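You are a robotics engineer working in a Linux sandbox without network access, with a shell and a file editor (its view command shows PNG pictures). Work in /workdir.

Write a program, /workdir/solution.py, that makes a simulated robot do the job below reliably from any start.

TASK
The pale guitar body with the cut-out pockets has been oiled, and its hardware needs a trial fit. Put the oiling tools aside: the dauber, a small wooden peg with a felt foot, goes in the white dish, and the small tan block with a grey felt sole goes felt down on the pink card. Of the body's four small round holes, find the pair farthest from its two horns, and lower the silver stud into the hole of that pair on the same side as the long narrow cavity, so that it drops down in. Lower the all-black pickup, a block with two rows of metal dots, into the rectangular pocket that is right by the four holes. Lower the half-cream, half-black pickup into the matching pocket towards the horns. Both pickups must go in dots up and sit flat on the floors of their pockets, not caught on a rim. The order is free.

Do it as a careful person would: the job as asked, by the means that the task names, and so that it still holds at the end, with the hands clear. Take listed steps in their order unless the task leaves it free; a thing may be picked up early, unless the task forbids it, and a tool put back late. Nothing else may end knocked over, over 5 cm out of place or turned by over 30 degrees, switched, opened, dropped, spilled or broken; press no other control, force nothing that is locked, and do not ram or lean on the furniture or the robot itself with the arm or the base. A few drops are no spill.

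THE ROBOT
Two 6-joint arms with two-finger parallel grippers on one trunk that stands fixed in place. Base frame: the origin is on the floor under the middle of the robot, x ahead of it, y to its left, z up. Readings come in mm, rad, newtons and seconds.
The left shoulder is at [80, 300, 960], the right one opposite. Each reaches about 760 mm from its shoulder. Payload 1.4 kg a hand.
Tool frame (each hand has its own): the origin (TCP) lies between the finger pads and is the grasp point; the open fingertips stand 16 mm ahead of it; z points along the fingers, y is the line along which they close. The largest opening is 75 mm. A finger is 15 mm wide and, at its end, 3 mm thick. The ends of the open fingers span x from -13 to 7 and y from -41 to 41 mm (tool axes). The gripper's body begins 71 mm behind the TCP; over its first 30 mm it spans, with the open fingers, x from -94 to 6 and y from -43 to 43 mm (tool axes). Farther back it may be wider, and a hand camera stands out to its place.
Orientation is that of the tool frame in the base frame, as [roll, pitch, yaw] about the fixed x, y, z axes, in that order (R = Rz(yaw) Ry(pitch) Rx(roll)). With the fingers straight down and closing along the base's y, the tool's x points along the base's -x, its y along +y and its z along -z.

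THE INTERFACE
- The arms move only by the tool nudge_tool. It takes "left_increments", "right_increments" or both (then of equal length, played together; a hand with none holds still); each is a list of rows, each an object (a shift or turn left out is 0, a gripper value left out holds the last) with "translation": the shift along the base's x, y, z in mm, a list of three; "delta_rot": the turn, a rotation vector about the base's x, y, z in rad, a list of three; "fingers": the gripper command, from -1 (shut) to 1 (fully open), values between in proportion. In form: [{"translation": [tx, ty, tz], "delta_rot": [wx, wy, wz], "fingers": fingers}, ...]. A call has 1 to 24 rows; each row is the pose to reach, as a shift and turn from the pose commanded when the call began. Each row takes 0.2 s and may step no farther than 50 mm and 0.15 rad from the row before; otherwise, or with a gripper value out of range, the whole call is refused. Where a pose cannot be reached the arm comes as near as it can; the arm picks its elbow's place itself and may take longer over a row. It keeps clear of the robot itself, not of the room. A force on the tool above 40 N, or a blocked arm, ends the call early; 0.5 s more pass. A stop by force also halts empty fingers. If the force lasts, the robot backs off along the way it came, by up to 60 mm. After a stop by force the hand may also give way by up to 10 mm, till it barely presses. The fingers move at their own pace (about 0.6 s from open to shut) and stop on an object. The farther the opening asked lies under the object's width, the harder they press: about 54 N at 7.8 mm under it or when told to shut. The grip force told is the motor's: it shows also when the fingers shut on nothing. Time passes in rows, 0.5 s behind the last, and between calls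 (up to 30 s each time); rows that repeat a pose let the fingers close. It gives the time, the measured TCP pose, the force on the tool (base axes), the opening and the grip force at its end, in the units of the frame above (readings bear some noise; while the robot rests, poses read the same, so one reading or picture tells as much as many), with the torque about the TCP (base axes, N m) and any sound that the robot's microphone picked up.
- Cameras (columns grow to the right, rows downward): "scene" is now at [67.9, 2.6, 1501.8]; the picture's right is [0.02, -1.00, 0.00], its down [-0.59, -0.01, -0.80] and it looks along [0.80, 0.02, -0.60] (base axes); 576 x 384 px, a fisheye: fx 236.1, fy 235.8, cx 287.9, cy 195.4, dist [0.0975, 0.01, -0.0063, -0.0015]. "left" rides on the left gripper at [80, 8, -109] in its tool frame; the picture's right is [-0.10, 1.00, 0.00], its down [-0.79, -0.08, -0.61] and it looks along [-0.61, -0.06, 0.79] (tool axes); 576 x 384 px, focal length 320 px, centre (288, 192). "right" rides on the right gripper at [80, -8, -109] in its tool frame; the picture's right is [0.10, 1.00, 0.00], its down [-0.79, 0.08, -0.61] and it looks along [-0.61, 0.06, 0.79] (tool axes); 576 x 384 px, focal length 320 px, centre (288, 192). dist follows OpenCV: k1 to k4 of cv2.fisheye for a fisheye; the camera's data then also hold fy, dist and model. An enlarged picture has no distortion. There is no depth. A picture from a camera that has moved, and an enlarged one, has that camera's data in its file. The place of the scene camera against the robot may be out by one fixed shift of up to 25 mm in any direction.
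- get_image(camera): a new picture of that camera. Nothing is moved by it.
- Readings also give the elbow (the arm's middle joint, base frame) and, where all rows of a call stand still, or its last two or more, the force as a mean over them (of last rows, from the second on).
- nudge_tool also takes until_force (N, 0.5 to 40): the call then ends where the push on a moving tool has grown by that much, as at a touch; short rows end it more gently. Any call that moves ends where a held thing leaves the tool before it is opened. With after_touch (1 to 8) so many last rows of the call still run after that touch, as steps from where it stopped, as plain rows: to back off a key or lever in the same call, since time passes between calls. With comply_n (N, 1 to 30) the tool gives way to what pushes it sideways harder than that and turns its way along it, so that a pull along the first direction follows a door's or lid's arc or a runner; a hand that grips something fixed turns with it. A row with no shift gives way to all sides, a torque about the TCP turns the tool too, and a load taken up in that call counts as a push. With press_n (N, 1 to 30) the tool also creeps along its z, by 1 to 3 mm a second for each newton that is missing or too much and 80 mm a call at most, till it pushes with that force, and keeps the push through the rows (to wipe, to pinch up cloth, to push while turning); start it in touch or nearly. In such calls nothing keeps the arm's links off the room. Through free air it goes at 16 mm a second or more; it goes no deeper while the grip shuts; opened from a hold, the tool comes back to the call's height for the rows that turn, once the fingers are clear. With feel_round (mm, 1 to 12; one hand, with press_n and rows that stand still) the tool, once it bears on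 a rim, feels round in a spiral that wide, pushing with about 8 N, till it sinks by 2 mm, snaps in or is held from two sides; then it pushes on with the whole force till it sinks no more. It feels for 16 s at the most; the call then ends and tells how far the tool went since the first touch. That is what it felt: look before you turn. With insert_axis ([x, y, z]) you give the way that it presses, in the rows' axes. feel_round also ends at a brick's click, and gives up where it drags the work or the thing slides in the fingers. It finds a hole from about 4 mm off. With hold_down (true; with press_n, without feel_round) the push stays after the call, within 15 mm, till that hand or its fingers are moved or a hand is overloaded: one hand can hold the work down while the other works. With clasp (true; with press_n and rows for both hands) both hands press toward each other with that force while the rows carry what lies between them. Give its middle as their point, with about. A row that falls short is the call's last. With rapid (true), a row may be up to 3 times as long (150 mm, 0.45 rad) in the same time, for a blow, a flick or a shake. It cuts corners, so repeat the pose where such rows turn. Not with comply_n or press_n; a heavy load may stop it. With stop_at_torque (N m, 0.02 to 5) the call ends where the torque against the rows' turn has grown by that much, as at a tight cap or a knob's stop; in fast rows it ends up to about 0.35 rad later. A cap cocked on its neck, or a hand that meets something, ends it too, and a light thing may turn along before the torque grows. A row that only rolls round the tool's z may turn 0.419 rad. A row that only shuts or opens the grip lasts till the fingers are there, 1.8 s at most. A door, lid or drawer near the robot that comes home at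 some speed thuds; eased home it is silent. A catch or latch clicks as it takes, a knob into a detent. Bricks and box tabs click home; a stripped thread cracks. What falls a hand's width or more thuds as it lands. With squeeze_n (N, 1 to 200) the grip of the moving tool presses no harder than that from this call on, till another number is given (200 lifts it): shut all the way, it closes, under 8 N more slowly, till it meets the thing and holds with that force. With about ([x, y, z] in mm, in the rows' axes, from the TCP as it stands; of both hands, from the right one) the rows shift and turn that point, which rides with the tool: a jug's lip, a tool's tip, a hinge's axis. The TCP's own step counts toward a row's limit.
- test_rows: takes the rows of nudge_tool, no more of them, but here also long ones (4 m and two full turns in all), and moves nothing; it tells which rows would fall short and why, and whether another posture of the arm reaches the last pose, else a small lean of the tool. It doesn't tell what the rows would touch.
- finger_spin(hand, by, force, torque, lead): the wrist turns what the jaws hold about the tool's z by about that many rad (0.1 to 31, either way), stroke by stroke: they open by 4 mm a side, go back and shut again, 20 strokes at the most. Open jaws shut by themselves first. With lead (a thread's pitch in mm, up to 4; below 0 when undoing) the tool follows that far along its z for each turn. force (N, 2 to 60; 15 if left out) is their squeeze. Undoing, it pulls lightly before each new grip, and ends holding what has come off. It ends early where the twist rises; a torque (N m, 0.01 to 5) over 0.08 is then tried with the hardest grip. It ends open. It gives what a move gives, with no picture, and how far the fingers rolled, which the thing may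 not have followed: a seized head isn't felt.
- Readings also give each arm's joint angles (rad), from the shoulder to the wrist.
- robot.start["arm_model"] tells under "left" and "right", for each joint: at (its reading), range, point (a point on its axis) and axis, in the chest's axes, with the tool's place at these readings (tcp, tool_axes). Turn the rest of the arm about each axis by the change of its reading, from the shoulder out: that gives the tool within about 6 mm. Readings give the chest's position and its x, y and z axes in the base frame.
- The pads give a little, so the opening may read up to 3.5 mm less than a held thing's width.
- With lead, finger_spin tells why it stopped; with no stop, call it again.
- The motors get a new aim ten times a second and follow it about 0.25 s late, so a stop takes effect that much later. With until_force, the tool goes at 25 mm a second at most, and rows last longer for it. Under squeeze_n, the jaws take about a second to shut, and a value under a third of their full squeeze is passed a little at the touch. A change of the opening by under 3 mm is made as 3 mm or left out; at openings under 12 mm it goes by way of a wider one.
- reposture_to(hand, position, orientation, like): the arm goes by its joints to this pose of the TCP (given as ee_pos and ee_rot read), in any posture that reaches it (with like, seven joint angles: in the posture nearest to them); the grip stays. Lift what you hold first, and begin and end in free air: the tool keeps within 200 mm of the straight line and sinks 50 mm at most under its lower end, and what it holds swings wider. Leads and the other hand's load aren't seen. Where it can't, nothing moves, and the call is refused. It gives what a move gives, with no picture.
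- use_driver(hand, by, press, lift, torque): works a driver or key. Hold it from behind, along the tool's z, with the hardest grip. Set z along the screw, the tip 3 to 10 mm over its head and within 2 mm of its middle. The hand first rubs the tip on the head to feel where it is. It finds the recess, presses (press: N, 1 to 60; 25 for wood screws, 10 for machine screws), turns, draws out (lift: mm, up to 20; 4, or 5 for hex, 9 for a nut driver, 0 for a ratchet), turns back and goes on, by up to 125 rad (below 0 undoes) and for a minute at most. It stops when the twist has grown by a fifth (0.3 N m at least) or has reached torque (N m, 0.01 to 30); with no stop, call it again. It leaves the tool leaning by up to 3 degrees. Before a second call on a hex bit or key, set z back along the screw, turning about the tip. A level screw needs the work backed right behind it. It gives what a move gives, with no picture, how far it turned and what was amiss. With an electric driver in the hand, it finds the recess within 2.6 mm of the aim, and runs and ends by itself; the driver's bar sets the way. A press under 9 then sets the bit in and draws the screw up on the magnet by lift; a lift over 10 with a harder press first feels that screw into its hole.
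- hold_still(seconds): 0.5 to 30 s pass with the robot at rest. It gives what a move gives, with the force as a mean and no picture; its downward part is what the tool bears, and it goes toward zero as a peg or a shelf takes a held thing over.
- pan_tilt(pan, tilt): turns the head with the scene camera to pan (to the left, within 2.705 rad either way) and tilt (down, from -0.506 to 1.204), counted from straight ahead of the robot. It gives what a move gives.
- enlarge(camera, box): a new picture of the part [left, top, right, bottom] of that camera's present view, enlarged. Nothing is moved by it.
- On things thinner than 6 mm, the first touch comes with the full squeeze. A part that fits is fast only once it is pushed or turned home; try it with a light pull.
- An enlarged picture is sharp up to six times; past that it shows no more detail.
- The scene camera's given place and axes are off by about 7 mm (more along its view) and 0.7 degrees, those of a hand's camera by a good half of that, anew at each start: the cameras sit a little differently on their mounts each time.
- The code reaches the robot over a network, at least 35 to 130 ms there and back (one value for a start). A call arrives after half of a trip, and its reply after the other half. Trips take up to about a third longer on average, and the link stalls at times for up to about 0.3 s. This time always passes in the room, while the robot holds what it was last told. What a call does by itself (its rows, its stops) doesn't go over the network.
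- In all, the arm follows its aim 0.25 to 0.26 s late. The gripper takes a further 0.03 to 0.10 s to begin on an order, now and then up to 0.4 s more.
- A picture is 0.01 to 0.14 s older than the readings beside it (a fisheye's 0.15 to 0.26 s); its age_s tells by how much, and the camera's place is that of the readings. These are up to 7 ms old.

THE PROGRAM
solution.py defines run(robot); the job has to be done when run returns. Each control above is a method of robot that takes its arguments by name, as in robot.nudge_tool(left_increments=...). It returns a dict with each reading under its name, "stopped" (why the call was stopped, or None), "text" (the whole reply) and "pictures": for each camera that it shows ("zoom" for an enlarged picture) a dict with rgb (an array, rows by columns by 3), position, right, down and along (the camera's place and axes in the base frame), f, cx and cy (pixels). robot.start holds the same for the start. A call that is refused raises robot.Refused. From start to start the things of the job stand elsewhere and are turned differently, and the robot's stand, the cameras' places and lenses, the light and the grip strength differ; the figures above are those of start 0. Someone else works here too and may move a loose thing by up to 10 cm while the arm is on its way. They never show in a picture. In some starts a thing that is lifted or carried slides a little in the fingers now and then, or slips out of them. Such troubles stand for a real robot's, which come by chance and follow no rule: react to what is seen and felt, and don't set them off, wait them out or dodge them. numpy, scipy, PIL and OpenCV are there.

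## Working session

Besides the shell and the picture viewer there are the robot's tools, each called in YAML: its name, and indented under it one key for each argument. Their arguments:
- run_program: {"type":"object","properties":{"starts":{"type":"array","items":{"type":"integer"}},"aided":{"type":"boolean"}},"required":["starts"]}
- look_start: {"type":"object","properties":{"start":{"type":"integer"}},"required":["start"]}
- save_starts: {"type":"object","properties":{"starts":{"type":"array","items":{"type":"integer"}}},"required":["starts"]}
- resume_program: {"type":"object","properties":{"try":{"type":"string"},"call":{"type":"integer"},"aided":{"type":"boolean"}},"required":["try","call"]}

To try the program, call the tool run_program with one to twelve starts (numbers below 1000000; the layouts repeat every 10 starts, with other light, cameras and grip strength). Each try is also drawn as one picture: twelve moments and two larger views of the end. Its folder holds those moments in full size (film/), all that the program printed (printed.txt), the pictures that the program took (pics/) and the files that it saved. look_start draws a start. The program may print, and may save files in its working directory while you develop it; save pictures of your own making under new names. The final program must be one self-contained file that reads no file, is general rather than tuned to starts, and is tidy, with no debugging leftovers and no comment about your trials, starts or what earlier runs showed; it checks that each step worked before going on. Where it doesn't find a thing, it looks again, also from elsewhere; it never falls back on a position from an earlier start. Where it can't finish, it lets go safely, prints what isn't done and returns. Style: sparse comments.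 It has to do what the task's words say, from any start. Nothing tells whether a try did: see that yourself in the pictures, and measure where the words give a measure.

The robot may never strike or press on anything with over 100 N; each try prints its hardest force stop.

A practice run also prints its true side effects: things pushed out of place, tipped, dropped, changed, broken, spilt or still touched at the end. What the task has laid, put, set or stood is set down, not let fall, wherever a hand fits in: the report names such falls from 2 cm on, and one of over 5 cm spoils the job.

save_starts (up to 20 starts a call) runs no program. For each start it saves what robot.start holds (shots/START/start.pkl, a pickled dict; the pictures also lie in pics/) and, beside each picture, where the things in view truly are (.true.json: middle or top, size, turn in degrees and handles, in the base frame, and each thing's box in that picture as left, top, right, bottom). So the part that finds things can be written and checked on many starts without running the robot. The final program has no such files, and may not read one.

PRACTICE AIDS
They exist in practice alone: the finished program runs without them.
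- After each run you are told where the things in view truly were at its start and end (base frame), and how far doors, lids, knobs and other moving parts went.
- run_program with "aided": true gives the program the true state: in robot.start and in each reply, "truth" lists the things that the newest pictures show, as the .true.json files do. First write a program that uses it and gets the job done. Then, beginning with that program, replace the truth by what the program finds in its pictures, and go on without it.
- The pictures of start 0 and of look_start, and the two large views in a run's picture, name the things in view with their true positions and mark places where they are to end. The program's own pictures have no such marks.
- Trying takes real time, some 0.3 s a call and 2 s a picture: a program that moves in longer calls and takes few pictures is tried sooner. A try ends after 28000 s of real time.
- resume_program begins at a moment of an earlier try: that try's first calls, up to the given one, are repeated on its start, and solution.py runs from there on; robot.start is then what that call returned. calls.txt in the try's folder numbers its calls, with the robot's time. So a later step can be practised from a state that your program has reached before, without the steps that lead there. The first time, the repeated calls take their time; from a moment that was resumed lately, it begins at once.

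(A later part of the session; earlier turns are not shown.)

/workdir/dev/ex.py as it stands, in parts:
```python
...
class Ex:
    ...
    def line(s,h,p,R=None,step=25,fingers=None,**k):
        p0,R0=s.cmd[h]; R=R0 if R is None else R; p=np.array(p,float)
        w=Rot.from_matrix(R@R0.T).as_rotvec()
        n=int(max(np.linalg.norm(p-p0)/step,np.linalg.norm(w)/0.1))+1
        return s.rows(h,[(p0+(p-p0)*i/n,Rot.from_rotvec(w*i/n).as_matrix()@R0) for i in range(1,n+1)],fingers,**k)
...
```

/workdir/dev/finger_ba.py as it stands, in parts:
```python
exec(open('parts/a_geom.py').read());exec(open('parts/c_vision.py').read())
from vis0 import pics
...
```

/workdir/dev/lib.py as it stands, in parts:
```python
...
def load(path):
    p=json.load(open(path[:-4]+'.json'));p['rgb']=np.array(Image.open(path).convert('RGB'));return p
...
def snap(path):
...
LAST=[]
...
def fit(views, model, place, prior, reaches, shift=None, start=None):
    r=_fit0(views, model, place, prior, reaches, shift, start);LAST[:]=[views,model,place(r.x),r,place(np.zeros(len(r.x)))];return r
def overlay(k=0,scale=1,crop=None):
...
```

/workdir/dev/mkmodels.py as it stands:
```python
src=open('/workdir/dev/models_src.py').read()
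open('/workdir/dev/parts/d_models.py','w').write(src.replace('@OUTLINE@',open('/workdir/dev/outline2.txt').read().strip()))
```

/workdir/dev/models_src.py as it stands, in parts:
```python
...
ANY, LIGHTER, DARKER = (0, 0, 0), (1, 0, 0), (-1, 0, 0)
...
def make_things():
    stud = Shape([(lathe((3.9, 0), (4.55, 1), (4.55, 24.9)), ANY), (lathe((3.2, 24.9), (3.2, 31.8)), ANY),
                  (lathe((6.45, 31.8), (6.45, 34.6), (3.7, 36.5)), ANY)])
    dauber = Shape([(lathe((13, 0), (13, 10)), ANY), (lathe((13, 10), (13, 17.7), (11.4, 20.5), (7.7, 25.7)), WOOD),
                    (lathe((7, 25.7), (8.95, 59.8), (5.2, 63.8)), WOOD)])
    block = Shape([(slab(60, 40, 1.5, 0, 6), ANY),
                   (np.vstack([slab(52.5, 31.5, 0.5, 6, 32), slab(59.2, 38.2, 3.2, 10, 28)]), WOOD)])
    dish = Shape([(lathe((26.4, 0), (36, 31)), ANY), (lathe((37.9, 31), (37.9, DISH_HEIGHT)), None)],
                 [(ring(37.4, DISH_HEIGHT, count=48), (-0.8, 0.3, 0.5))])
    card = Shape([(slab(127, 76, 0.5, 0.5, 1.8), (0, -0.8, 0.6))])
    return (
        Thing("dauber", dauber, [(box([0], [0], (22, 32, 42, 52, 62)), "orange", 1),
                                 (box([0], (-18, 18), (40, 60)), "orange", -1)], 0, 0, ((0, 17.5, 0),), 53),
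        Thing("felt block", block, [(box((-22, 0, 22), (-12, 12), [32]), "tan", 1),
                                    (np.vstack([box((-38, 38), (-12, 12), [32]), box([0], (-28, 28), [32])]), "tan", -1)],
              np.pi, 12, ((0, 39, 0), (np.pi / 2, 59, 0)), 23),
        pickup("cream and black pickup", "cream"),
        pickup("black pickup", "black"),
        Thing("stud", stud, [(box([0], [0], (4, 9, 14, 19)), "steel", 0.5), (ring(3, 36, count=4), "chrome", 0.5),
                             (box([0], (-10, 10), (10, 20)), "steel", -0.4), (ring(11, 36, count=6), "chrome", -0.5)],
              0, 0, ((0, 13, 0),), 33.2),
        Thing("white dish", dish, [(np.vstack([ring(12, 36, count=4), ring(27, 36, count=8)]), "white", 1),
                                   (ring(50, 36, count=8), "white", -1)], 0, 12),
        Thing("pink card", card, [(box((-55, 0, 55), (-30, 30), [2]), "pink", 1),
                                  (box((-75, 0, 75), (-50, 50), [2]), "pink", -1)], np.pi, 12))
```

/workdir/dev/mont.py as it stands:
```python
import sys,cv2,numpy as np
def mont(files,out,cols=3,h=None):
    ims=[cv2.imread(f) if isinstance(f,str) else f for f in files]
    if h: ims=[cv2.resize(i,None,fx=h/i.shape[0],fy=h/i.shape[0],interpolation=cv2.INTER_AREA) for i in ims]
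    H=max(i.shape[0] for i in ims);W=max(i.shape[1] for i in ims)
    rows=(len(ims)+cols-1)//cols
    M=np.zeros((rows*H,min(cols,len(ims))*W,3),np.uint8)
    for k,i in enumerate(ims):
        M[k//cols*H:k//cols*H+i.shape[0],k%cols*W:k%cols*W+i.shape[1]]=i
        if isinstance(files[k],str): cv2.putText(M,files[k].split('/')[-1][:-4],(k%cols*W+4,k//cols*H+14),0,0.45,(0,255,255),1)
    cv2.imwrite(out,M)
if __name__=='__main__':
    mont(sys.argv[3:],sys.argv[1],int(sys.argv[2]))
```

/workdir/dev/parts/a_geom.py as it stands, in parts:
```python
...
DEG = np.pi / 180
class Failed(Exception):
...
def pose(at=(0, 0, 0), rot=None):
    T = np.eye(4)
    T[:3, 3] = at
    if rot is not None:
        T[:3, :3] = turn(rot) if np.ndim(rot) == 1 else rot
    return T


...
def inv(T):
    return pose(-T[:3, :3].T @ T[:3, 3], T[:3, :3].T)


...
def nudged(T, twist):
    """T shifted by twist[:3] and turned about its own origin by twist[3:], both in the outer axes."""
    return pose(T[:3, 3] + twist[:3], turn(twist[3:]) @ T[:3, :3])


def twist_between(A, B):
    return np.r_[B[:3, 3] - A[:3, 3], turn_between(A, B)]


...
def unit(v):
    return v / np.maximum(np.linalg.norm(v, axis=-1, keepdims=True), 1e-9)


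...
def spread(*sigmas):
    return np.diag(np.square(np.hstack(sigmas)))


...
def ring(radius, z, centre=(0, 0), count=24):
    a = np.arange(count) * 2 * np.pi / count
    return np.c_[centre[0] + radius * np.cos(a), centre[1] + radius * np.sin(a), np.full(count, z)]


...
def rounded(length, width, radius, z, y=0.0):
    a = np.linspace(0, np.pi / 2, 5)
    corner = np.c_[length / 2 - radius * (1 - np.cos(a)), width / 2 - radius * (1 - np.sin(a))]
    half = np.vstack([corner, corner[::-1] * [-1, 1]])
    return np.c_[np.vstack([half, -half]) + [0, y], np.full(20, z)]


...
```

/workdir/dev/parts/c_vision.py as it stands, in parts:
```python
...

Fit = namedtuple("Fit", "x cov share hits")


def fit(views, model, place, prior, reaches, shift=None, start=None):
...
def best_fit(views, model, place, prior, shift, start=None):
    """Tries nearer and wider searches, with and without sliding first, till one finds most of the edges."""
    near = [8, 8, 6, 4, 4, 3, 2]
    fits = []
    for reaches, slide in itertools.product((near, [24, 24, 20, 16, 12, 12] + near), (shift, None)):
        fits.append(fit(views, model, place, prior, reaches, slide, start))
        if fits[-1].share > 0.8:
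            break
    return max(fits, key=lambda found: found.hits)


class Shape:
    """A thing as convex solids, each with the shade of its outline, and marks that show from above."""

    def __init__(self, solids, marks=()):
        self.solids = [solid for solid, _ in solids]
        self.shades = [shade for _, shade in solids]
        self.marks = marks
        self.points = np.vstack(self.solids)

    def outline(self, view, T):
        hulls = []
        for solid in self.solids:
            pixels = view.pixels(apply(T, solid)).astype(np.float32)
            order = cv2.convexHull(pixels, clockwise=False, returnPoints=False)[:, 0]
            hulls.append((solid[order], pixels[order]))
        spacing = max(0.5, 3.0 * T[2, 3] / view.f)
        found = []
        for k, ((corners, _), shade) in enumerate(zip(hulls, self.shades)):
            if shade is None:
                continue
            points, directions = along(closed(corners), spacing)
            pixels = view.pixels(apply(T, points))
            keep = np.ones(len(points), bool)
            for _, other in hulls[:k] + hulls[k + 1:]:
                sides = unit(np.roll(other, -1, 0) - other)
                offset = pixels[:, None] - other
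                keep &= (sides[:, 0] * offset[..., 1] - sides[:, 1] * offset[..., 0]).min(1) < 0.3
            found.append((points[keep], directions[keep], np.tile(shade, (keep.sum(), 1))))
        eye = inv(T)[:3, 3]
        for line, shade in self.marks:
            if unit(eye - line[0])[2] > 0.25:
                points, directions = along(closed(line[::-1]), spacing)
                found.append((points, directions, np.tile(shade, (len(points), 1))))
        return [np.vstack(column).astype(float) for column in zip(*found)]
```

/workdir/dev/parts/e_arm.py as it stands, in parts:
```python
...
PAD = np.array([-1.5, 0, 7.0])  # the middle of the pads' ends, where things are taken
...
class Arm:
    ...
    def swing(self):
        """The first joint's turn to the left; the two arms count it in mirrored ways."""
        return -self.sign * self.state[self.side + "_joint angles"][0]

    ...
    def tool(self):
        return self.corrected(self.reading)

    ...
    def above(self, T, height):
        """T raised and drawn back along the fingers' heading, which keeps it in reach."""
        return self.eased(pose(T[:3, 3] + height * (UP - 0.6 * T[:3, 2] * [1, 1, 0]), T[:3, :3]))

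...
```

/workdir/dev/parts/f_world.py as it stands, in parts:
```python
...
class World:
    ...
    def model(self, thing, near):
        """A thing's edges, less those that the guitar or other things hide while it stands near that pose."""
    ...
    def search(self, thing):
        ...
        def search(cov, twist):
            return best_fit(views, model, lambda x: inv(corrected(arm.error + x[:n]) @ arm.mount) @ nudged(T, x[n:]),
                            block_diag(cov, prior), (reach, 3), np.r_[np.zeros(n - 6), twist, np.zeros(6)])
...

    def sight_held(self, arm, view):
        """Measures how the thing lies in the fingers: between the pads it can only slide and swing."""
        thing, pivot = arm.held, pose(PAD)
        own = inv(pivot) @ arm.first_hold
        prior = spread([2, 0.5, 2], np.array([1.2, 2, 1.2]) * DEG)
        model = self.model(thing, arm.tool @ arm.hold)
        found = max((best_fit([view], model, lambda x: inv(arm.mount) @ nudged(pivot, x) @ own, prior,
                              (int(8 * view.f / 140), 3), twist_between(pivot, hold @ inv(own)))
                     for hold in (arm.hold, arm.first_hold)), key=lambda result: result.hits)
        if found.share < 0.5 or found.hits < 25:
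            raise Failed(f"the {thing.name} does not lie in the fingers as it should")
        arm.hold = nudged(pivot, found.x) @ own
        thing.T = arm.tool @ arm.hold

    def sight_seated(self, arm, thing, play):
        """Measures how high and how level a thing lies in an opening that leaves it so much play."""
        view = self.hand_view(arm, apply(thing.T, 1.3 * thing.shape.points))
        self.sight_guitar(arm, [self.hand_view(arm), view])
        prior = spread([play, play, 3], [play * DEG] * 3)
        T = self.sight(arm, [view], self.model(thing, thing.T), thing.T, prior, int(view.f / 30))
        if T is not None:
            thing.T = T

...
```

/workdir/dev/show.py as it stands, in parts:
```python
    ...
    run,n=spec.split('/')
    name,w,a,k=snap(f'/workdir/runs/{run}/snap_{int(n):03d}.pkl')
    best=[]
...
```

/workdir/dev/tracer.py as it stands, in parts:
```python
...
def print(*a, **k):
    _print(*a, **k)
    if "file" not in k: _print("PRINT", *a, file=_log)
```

View /workdir/m.png

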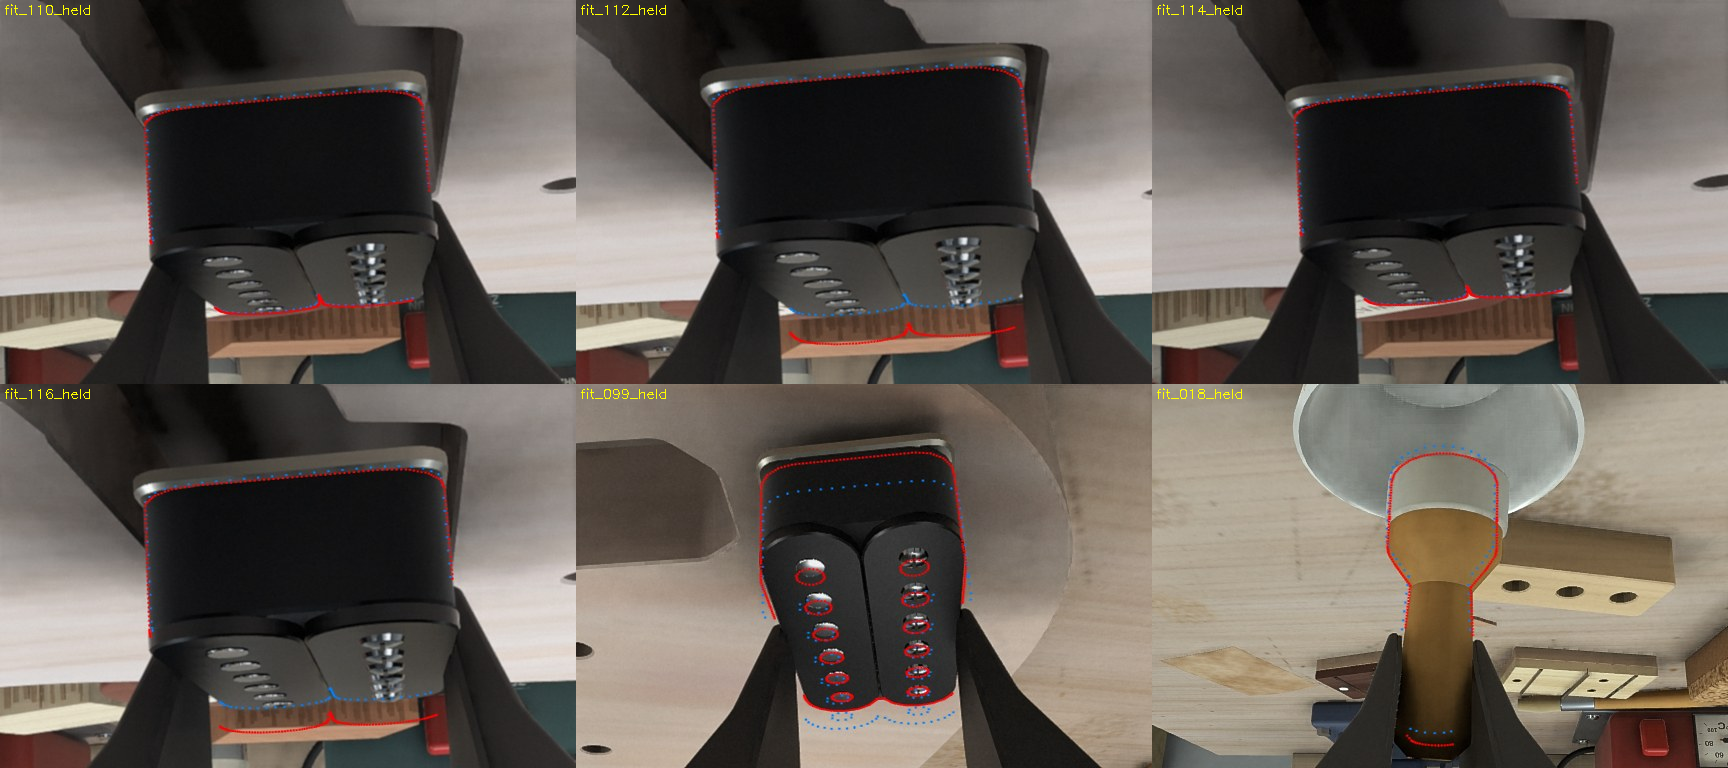

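```bash
cd /workdir/dev; cp -r parts parts_old_5; python3 - <<'E'
p='parts/f_world.py';s=open(p).read()
a=s.index('    def sight_held');b=s.index('    def sight_seated')
s=s[:a]+'''    def sight_held(self, arm, view):
        """Measures how the thing lies in the fingers: between the pads it can only slide and swing."""
        thing, pivot = arm.held, pose(PAD)
        own = inv(pivot) @ arm.first_hold
        last = twist_between(pivot, arm.hold @ inv(own))
        down = np.r_[-arm.tool[2, :3], 0, 0, 0]
        prior = spread([3, 0.5, 3], np.array([1.2, 2, 1.2]) * DEG)
        problem = [view], self.model(thing, arm.tool @ arm.hold), lambda x: inv(arm.mount) @ nudged(pivot, x) @ own, prior
        fits = [fit(*problem, NEAR, start=start) for start in [0 * last] + [last + slide * down for slide in (0, 3, 6, 9)]]
        fits.append(best_fit(*problem, (int(8 * view.f / 140), 3), last))
        found = max(fits, key=lambda result: result.hits - np.abs(result.x - last) @ [3, 3, 3, 400, 400, 400])
        if found.share < 0.5 or found.hits < 25:
            raise Failed(f"the {thing.name} does not lie in the fingers as it should")
        arm.hold = nudged(pivot, found.x) @ own
        thing.T = arm.tool @ arm.hold

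'''+s[b:]
open(p,'w').write(s)
p='parts/c_vision.py';s=open(p).read()
s=s.replace('''Fit = namedtuple("Fit", "x cov share hits")
''','''Fit = namedtuple("Fit", "x cov share hits")
NEAR = [8, 8, 6, 4, 4, 3, 2]  # reaches of the edge search in pixels, round by round
''').replace('''    near = [8, 8, 6, 4, 4, 3, 2]
''','').replace('(near, [24, 24, 20, 16, 12, 12] + near)','(NEAR, [24, 24, 20, 16, 12, 12] + NEAR)')
open(p,'w').write(s)
E
cat > t19.py <<'E'
from lib import *
import re,multiprocessing as mp,lib
cv2.setNumThreads(1)
def one(d):
    out=[];first=None
    for l in open(d+'/trace.txt'):
        m=re.match(r'\s+held.*?#(\d+) share ([\d.]+) hits (\d+)',l)
        if l.startswith('LOOK') and out and 'slide' in l and out[-1][-1] is None:
            out[-1][-1]=np.array(re.search(r'slide \[([^\]]*)\]',l)[1].split(),float)
        if not m: continue
        try: name,w,(arm,view),k=snap(f'{d}/snap_{int(m[1]):03d}.pkl')
        except Exception as e: continue
        new=first is None or not np.allclose(first,arm.first_hold)
        if not new: arm.hold=hold
        first=arm.first_hold
        res=[];f0=lib.fit
        def f(*aa,**kk):
            r=f0(*aa,**kk);res.append(r);return r
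        lib.fit=f
        ok=True
        try: w.sight_held(arm,view)
        except Failed: ok=False
        lib.fit=f0;hold=arm.hold
        x=twist_between(pose(PAD),arm.hold@inv(first)@pose(PAD))
        r=min(res,key=lambda r:np.abs(r.x-x).sum())
        out.append([d[14:],int(m[1]),arm.held.name[:6],new,float(m[2]),r.share if ok else 0,x/[1,1,1,DEG,DEG,DEG],None])
    return out
if __name__=='__main__':
    ds=sorted(sum((glob.glob(f'/workdir/runs/{a}*') for a in sys.argv[2:]),[]))
    with mp.Pool() as P: R=sum(P.map(one,ds,1),[])
    pickle.dump(R,open(sys.argv[1],'wb'))
    for tag,i,j in (('old',7,4),('new',6,5)):
        jumps=[(a[0],b[1],b[2],np.round(b[i]-a[i],1).tolist()) for a,b in zip(R,R[1:]) if not b[3] and a[i] is not None and b[i] is not None and (abs(b[i]-a[i])[4]>2 or np.linalg.norm((b[i]-a[i])[:3])>2)]
        print(tag,len(R),'share %.3f'%np.mean([r[j] for r in R]),'low',sum(r[j]<0.65 for r in R),'fail',sum(r[j]<0.5 for r in R),'jumps',len(jumps))
    for j in jumps: print(j)
    print('low:',[(r[0],r[1],r[2],r[4],round(r[5],2)) for r in R if r[5]<0.65])
E
nproc; time python3 t19.py h1.pkl 038 039 040
```

```text
2
old 871 share 0.920 low 3 fail 0 jumps 52
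new 871 share 0.919 low 5 fail 0 jumps 31
('038_start37', 73, 'black ', [-1.4, -0.1, -2.0, 0.6, -1.1, 0.4])
('038_start38', 77, 'black ', [3.1, 0.1, 1.2, -0.2, 1.1, -0.2])
('038_start38', 81, 'black ', [-0.8, -0.1, -1.4, 0.2, -3.1, 0.1])
('038_start38', 83, 'black ', [2.0, -0.1, 2.3, -0.1, 0.2, 0.0])
('038_start38', 87, 'black ', [-2.4, -0.0, -2.7, 0.2, -0.9, 0.2])
('038_start38', 91, 'black ', [2.2, 0.0, 1.4, -0.0, -0.8, 0.0])
('038_start38', 99, 'black ', [-2.1, 0.0, -3.2, 0.3, -1.7, -0.0])
('038_start38', 101, 'black ', [2.5, -0.0, 3.0, -0.2, 1.3, 0.1])
('039_start41', 119, 'black ', [2.7, -0.1, 1.3, 0.2, 0.1, 0.3])
('039_start41', 121, 'black ', [-3.3, 0.2, -2.3, -0.9, -2.2, -0.5])
('039_start41', 125, 'black ', [3.6, -0.3, 1.8, 1.0, 2.0, 0.8])
('039_start41', 127, 'black ', [-3.4, 0.3, -1.9, -1.0, -2.2, -0.9])
('039_start41', 131, 'black ', [0.4, 0.1, 0.8, 0.2, 2.4, -0.3])
('039_start53', 96, 'black ', [0.7, 0.0, 1.0, 0.3, 3.3, 0.1])
('039_start54', 77, 'black ', [-1.5, 0.0, -1.9, 0.1, -1.1, 0.2])
('040_start48', 84, 'black ', [-0.8, 0.1, -0.7, -0.7, -2.3, -0.0])
('040_start48', 88, 'black ', [0.7, 0.1, 2.3, -0.5, 3.9, -0.3])
('040_start48', 92, 'black ', [-0.5, 0.0, -1.2, -0.2, -2.3, 0.1])
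('040_start48', 98, 'black ', [0.5, -0.0, 2.0, -0.3, 3.1, -0.0])
('040_start48', 110, 'black ', [0.5, 0.3, 1.6, -0.9, 2.6, -0.4])
('040_start48', 124, 'black ', [1.6, 0.4, 1.8, -1.0, -0.2, -0.5])
('040_start48', 140, 'black ', [-0.6, -0.2, -1.3, 0.3, -2.6, 0.3])
('040_start48', 144, 'black ', [0.4, 0.0, 1.6, -0.3, 2.5, -0.1])
('040_start48', 150, 'black ', [-0.7, -0.2, -2.1, 0.4, -3.5, 0.6])
('040_start48', 154, 'black ', [0.6, 0.3, 1.2, -0.9, 2.4, -0.1])
('040_start48', 164, 'black ', [0.8, 0.2, 2.2, -0.5, 3.9, -0.3])
('040_start48', 168, 'black ', [-0.4, -0.2, -1.6, 0.5, -2.3, 0.5])
('040_start48', 178, 'black ', [0.6, 0.2, 1.7, -0.5, 2.9, -0.3])
('040_start48', 192, 'black ', [-0.7, 0.0, -2.2, 0.0, -3.6, 0.1])
('040_start48', 196, 'black ', [0.8, -0.0, 2.5, -0.2, 4.3, -0.1])
('040_start57', 76, 'black ', [0.4, 0.0, 0.9, -0.1, 2.6, -0.0])
low: [('038_start38', 95, 'black ', 0.84, 0.61), ('038_start38', 97, 'black ', 0.96, 0.65), ('040_start48', 132, 'black ', 0.73, 0.61), ('040_start48', 188, 'black ', 0.79, 0.63), ('040_start55', 18, 'dauber', 0.53, 0.62)]
real	2m22.279s
user	4m37.096s
sys	0m2.917s
```

```bash
cd /workdir; python3 dev/mont.py m.png 3 runs/038_start38/fit_{075,077,081}_held.jpg runs/039_start41/fit_{117,119,125}_held.jpg runs/039_start53/fit_{094,096}_held.jpg runs/040_start57/fit_074_held.jpg; grep -n -A10 "def pickup" dev/models_src.py
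```

```text
66:def pickup(name, half):
67-    dots = [(ring(2.4, 18.4, (9.93 * i, y), 10), ANY) for i in np.arange(6) - 2.5 for y in (-8.65, 8.65)]
68-    bobbins = [(slab(65.7, 16.7, 8.35, 15.8, 18.4, y), shade)
69-               for y, shade in ((-8.7, LIGHTER), (8.7, LIGHTER if half == "black" else ANY))]
70-    rows = [box((-27, -10, 10, 27), (4 * side, 13 * side), [18.4]) for side in (-1, 1)]
71-    probes = [(rows[0], "black", 0.5), (rows[1], half, 0.5), (rows[1], "cream" if half == "black" else "black", -0.7),
72-              (rounded(96, 66, 25, 18.4)[::2], "black", -1.3)]
73-    return Thing(name, Shape([(slab(66, 33.5, 6.8, 1.6, 15.8), LIGHTER)] + bobbins, dots), probes,
74-                 np.pi if half == "black" else 2 * np.pi, 12, ((0, 34, 0), (0, 34, 14), (np.pi / 2, 66, 0)), 19.5)
75-
76-
```

View /workdir/m.png

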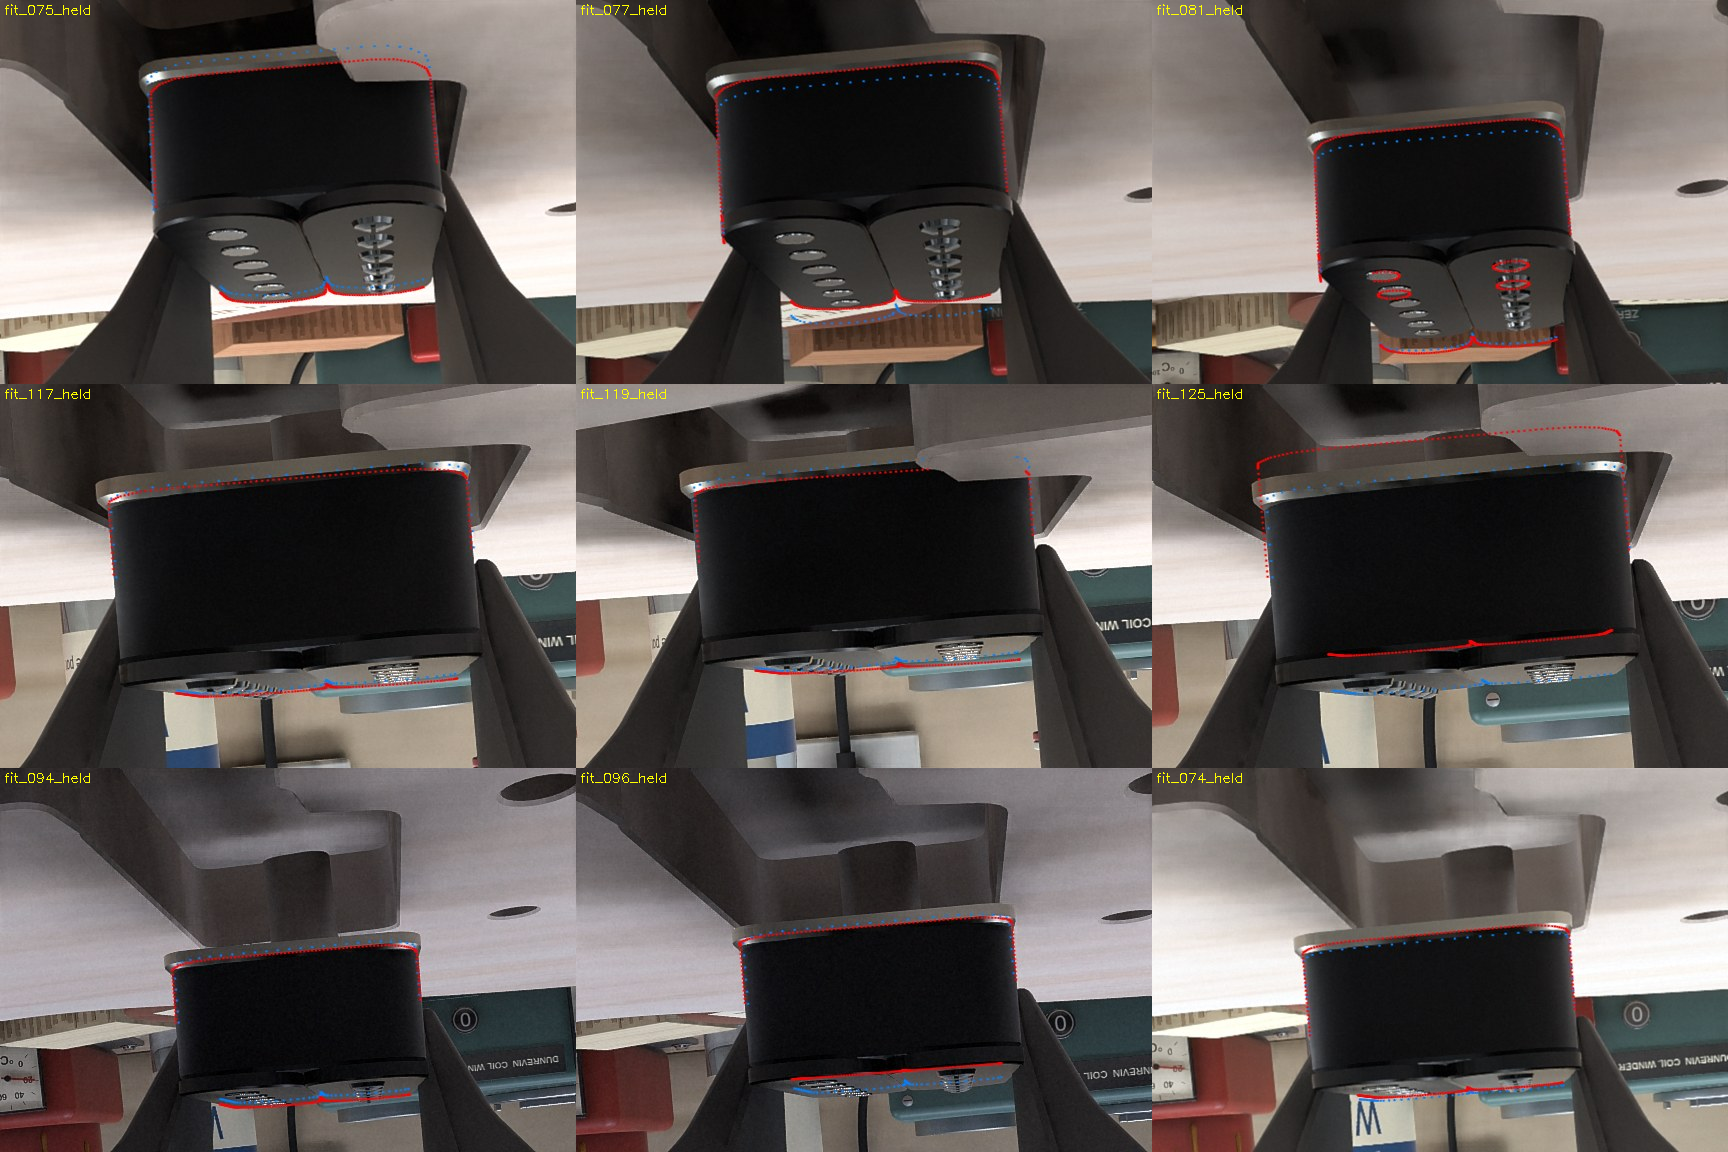

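```bash
cd /workdir/dev; python3 - <<'E'
p='models_src.py';s=open(p).read()
s=s.replace('''    dots = [(ring(2.4, 18.4, (9.93 * i, y), 10), ANY) for i in np.arange(6) - 2.5 for y in (-8.65, 8.65)]
''','''    marks = [(ring(2.4, 18.4, (9.93 * i, y), 10), ANY, 0.25, 1) for i in np.arange(6) - 2.5 for y in (-8.65, 8.65)]
    rim = np.roll(rounded(65.7, 16.7, 8.35, 18.4, 8.7), 3, 0)[:16]
    marks.append((np.vstack([rim, rim * [-1, -1, 1]]), ANY, -1, 0.45))
''').replace('+ bobbins, dots)','+ bobbins, marks)').replace('(-0.8, 0.3, 0.5))])','(-0.8, 0.3, 0.5), 0.25, 1)])')
open(p,'w').write(s)
p='parts/c_vision.py';s=open(p).read()
s=s.replace('''        for line, shade in self.marks:
            if unit(eye - line[0])[2] > 0.25:''','''        for line, shade, lowest, highest in self.marks:
            if lowest < unit(eye - line.mean(0))[2] <= highest:''').replace('''"""A thing as convex solids, each with the shade of its outline, and marks that show from above."""''','''"""A thing as convex solids, each with the shade of its outline, and marks that show between two elevations."""''')
open(p,'w').write(s)
E
python3 mkmodels.py; time python3 t19.py h2.pkl 038_start37 038_start38 039_start41 039_start53 039_start54 040_start48 040_start52 040_start57 040_start56
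```

```text
old 329 share 0.897 low 1 fail 0 jumps 49
new 329 share 0.909 low 0 fail 0 jumps 13
('038_start37', 71, 'black ', [-1.4, 0.0, -2.1, 0.1, -1.0, 0.0])
('038_start38', 77, 'black ', [2.5, 0.0, 2.2, -0.2, 0.9, -0.0])
('039_start41', 107, 'black ', [0.6, 0.2, 0.3, -0.1, 2.5, -0.3])
('039_start53', 96, 'black ', [0.6, -0.0, 1.1, 0.2, 3.4, 0.1])
('040_start48', 84, 'black ', [-1.6, -0.1, -0.3, 0.7, -2.3, -0.6])
('040_start48', 88, 'black ', [1.2, 0.1, 1.8, -0.2, 3.7, -0.2])
('040_start48', 98, 'black ', [1.3, 0.0, 1.3, -0.1, 3.2, 0.1])
('040_start48', 124, 'black ', [1.8, -0.1, 2.1, 0.1, 0.7, 0.1])
('040_start48', 160, 'black ', [-1.2, -0.2, -0.8, -0.0, -2.6, 0.3])
('040_start48', 164, 'black ', [1.3, 0.2, 1.7, -0.4, 3.7, -0.3])
('040_start48', 168, 'black ', [-1.0, -0.2, -0.6, -0.3, -2.0, 0.4])
('040_start48', 178, 'black ', [0.8, 0.2, 1.2, -0.3, 3.0, -0.3])
('040_start57', 84, 'black ', [0.5, 0.0, 0.8, -0.0, 2.6, -0.0])
low: []
real	1m24.718s
user	2m34.908s
sys	0m3.488s
```

```bash
cd /workdir/dev; cat > t20.py <<'E'
from lib import *
import lib
R=pickle.load(open(sys.argv[1],'rb'));ims=[]
for spec in sys.argv[2:]:
    run,n=spec.split(':');r=[r for r in R if r[0]==run and r[1]==int(n)][0]
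    name,w,(arm,view),k=snap(f'/workdir/runs/{run}/snap_{int(n):03d}.pkl')
    x=r[6]*[1,1,1,DEG,DEG,DEG];T=inv(arm.mount)@nudged(pose(PAD),x)@inv(pose(PAD))@arm.first_hold
    LAST[:]=[[view],w.model(arm.held,arm.tool@arm.hold),T,None,T]
    im=overlay();cv2.putText(im,f'{n} {r[5]:.2f} {r[6].round(1)}',(4,14),0,.45,(0,255,255),1);ims.append(im)
mont(ims,'/workdir/m.png',3)
E
python3 t20.py h2.pkl 040_start48:{82,84,88,160,164,168} 039_start53:{94,96} 040_start57:84
```

```text
(no output)
```

View /workdir/m.png

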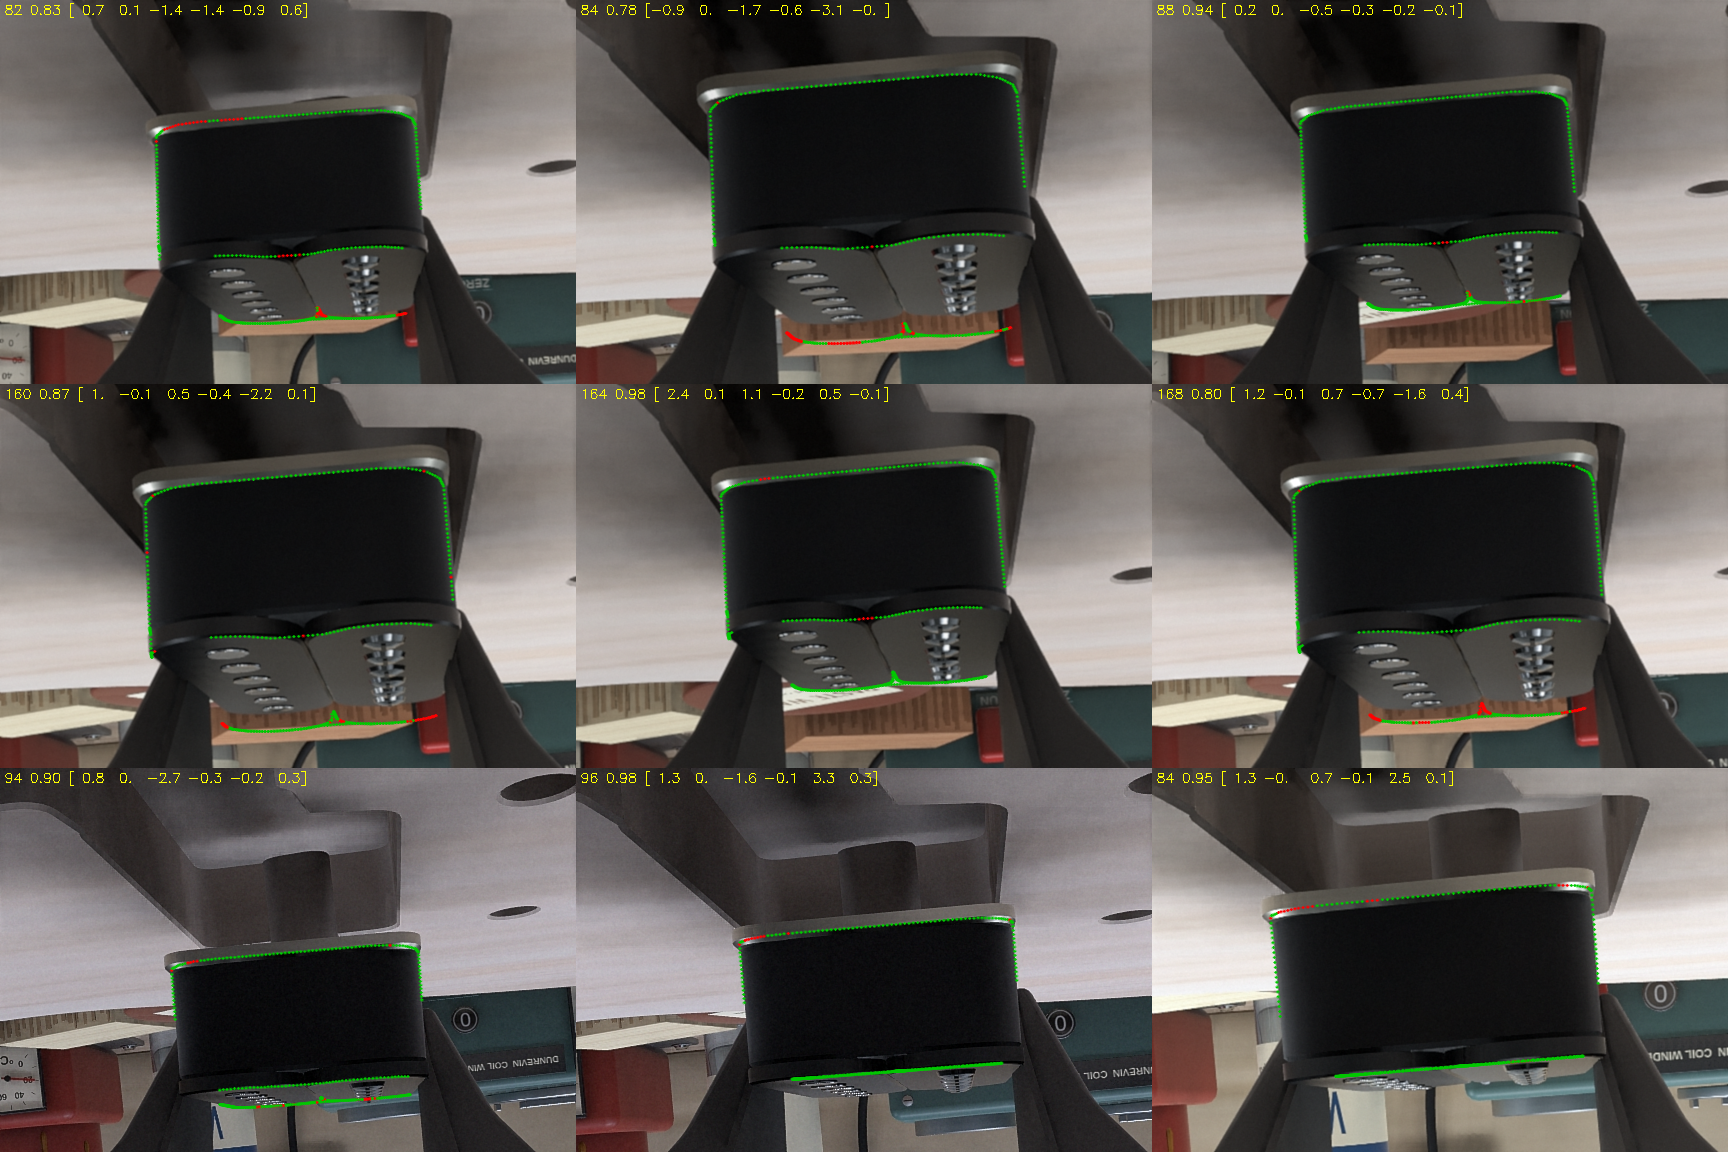

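```bash
cd /workdir/dev; python3 - <<'E'
p='parts/f_world.py';s=open(p).read()
a=s.index('    def sight_held');b=s.index('    def sight_seated')
s=s[:a]+'''    def sight_held(self, arm, view):
        """Measures how the thing lies in the fingers: between the pads it may slide down, and seldom swings."""
        thing, pivot = arm.held, pose(PAD)
        own = inv(pivot) @ arm.first_hold
        last = twist_between(pivot, arm.hold @ inv(own))
        down = np.r_[-arm.tool[2, :3], 0, 0, 0]
        firm, loose = (spread([3, 0.5, 3], np.array([1.2, swing, 1.2]) * DEG) for swing in (0.15, 2))
        problem = [view], self.model(thing, arm.tool @ arm.hold), lambda x: inv(arm.mount) @ nudged(pivot, x) @ own
        starts = [None] + [last + slide * down for slide in (0, 3, 6, 9)]
        fits = [fit(*problem, firm, NEAR, start=start) for start in starts]
        fits.append(best_fit(*problem, loose, (int(8 * view.f / 140), 3), last))
        found = max(fits, key=lambda one: one.hits - 3 * np.abs(one.x - last)[:3].sum() - 12 * (one.x[4] / DEG) ** 2)
        if found.share < 0.5 or found.hits < 25:
            raise Failed(f"the {thing.name} does not lie in the fingers as it should")
        arm.hold = nudged(pivot, found.x) @ own
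        thing.T = arm.tool @ arm.hold

'''+s[b:]
open(p,'w').write(s)
E
time python3 t19.py h3.pkl 038 039 040
```

```text
old 871 share 0.920 low 3 fail 0 jumps 52
new 871 share 0.919 low 5 fail 2 jumps 15
('038_start38', 77, 'black ', [1.7, -0.0, 3.3, -0.4, 0.2, 0.1])
('038_start38', 79, 'black ', [1.4, 0.0, -1.9, 0.0, 0.5, -0.2])
('038_start42', 75, 'black ', [1.1, 0.2, -1.9, 0.3, 0.4, 0.3])
('039_start40', 135, 'stud', [-1.5, 0.1, 1.8, 0.2, -0.0, -0.3])
('039_start41', 107, 'black ', [0.6, 0.2, 0.3, -0.1, 2.5, -0.4])
('039_start41', 117, 'black ', [-0.6, -0.2, -0.3, 0.1, -2.5, 0.3])
('039_start41', 135, 'black ', [1.3, -0.1, 1.8, 0.9, 0.5, 0.1])
('039_start53', 98, 'black ', [0.6, -0.1, 3.4, 0.6, 1.4, 0.1])
('039_start53', 100, 'black ', [-2.1, 0.1, -1.6, -1.0, -1.3, 0.2])
('039_start53', 104, 'black ', [1.3, -0.1, 2.4, 0.4, 1.2, -0.5])
('039_start53', 106, 'black ', [-0.8, 0.1, -3.0, -0.7, -1.2, 0.2])
('040_start48', 124, 'black ', [1.5, -0.1, 2.5, 0.0, 0.6, 0.1])
('040_start52', 86, 'black ', [1.0, -0.0, 0.0, 0.1, -2.0, 0.0])
('040_start52', 88, 'black ', [2.5, 0.1, 2.1, -0.3, 0.0, -0.1])
('040_start57', 90, 'black ', [2.8, -0.1, -0.2, 1.1, 0.5, -0.1])
low: [('040_start52', 86, 'black ', 0.9, 0.65), ('040_start52', 88, 'black ', 0.9, 0.55), ('040_start52', 90, 'black ', 0.86, 0), ('040_start52', 92, 'black ', 0.76, 0.53), ('040_start55', 18, 'dauber', 0.53, 0)]
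real	2m40.517s
user	5m6.595s
sys	0m5.923s
```

```bash
cd /workdir/dev; python3 t20.py h3.pkl 040_start52:{84,88,90} 040_start55:18 039_start53:{96,98} 039_start41:107 038_start42:75 040_start57:90
```

```text
(no output)
```

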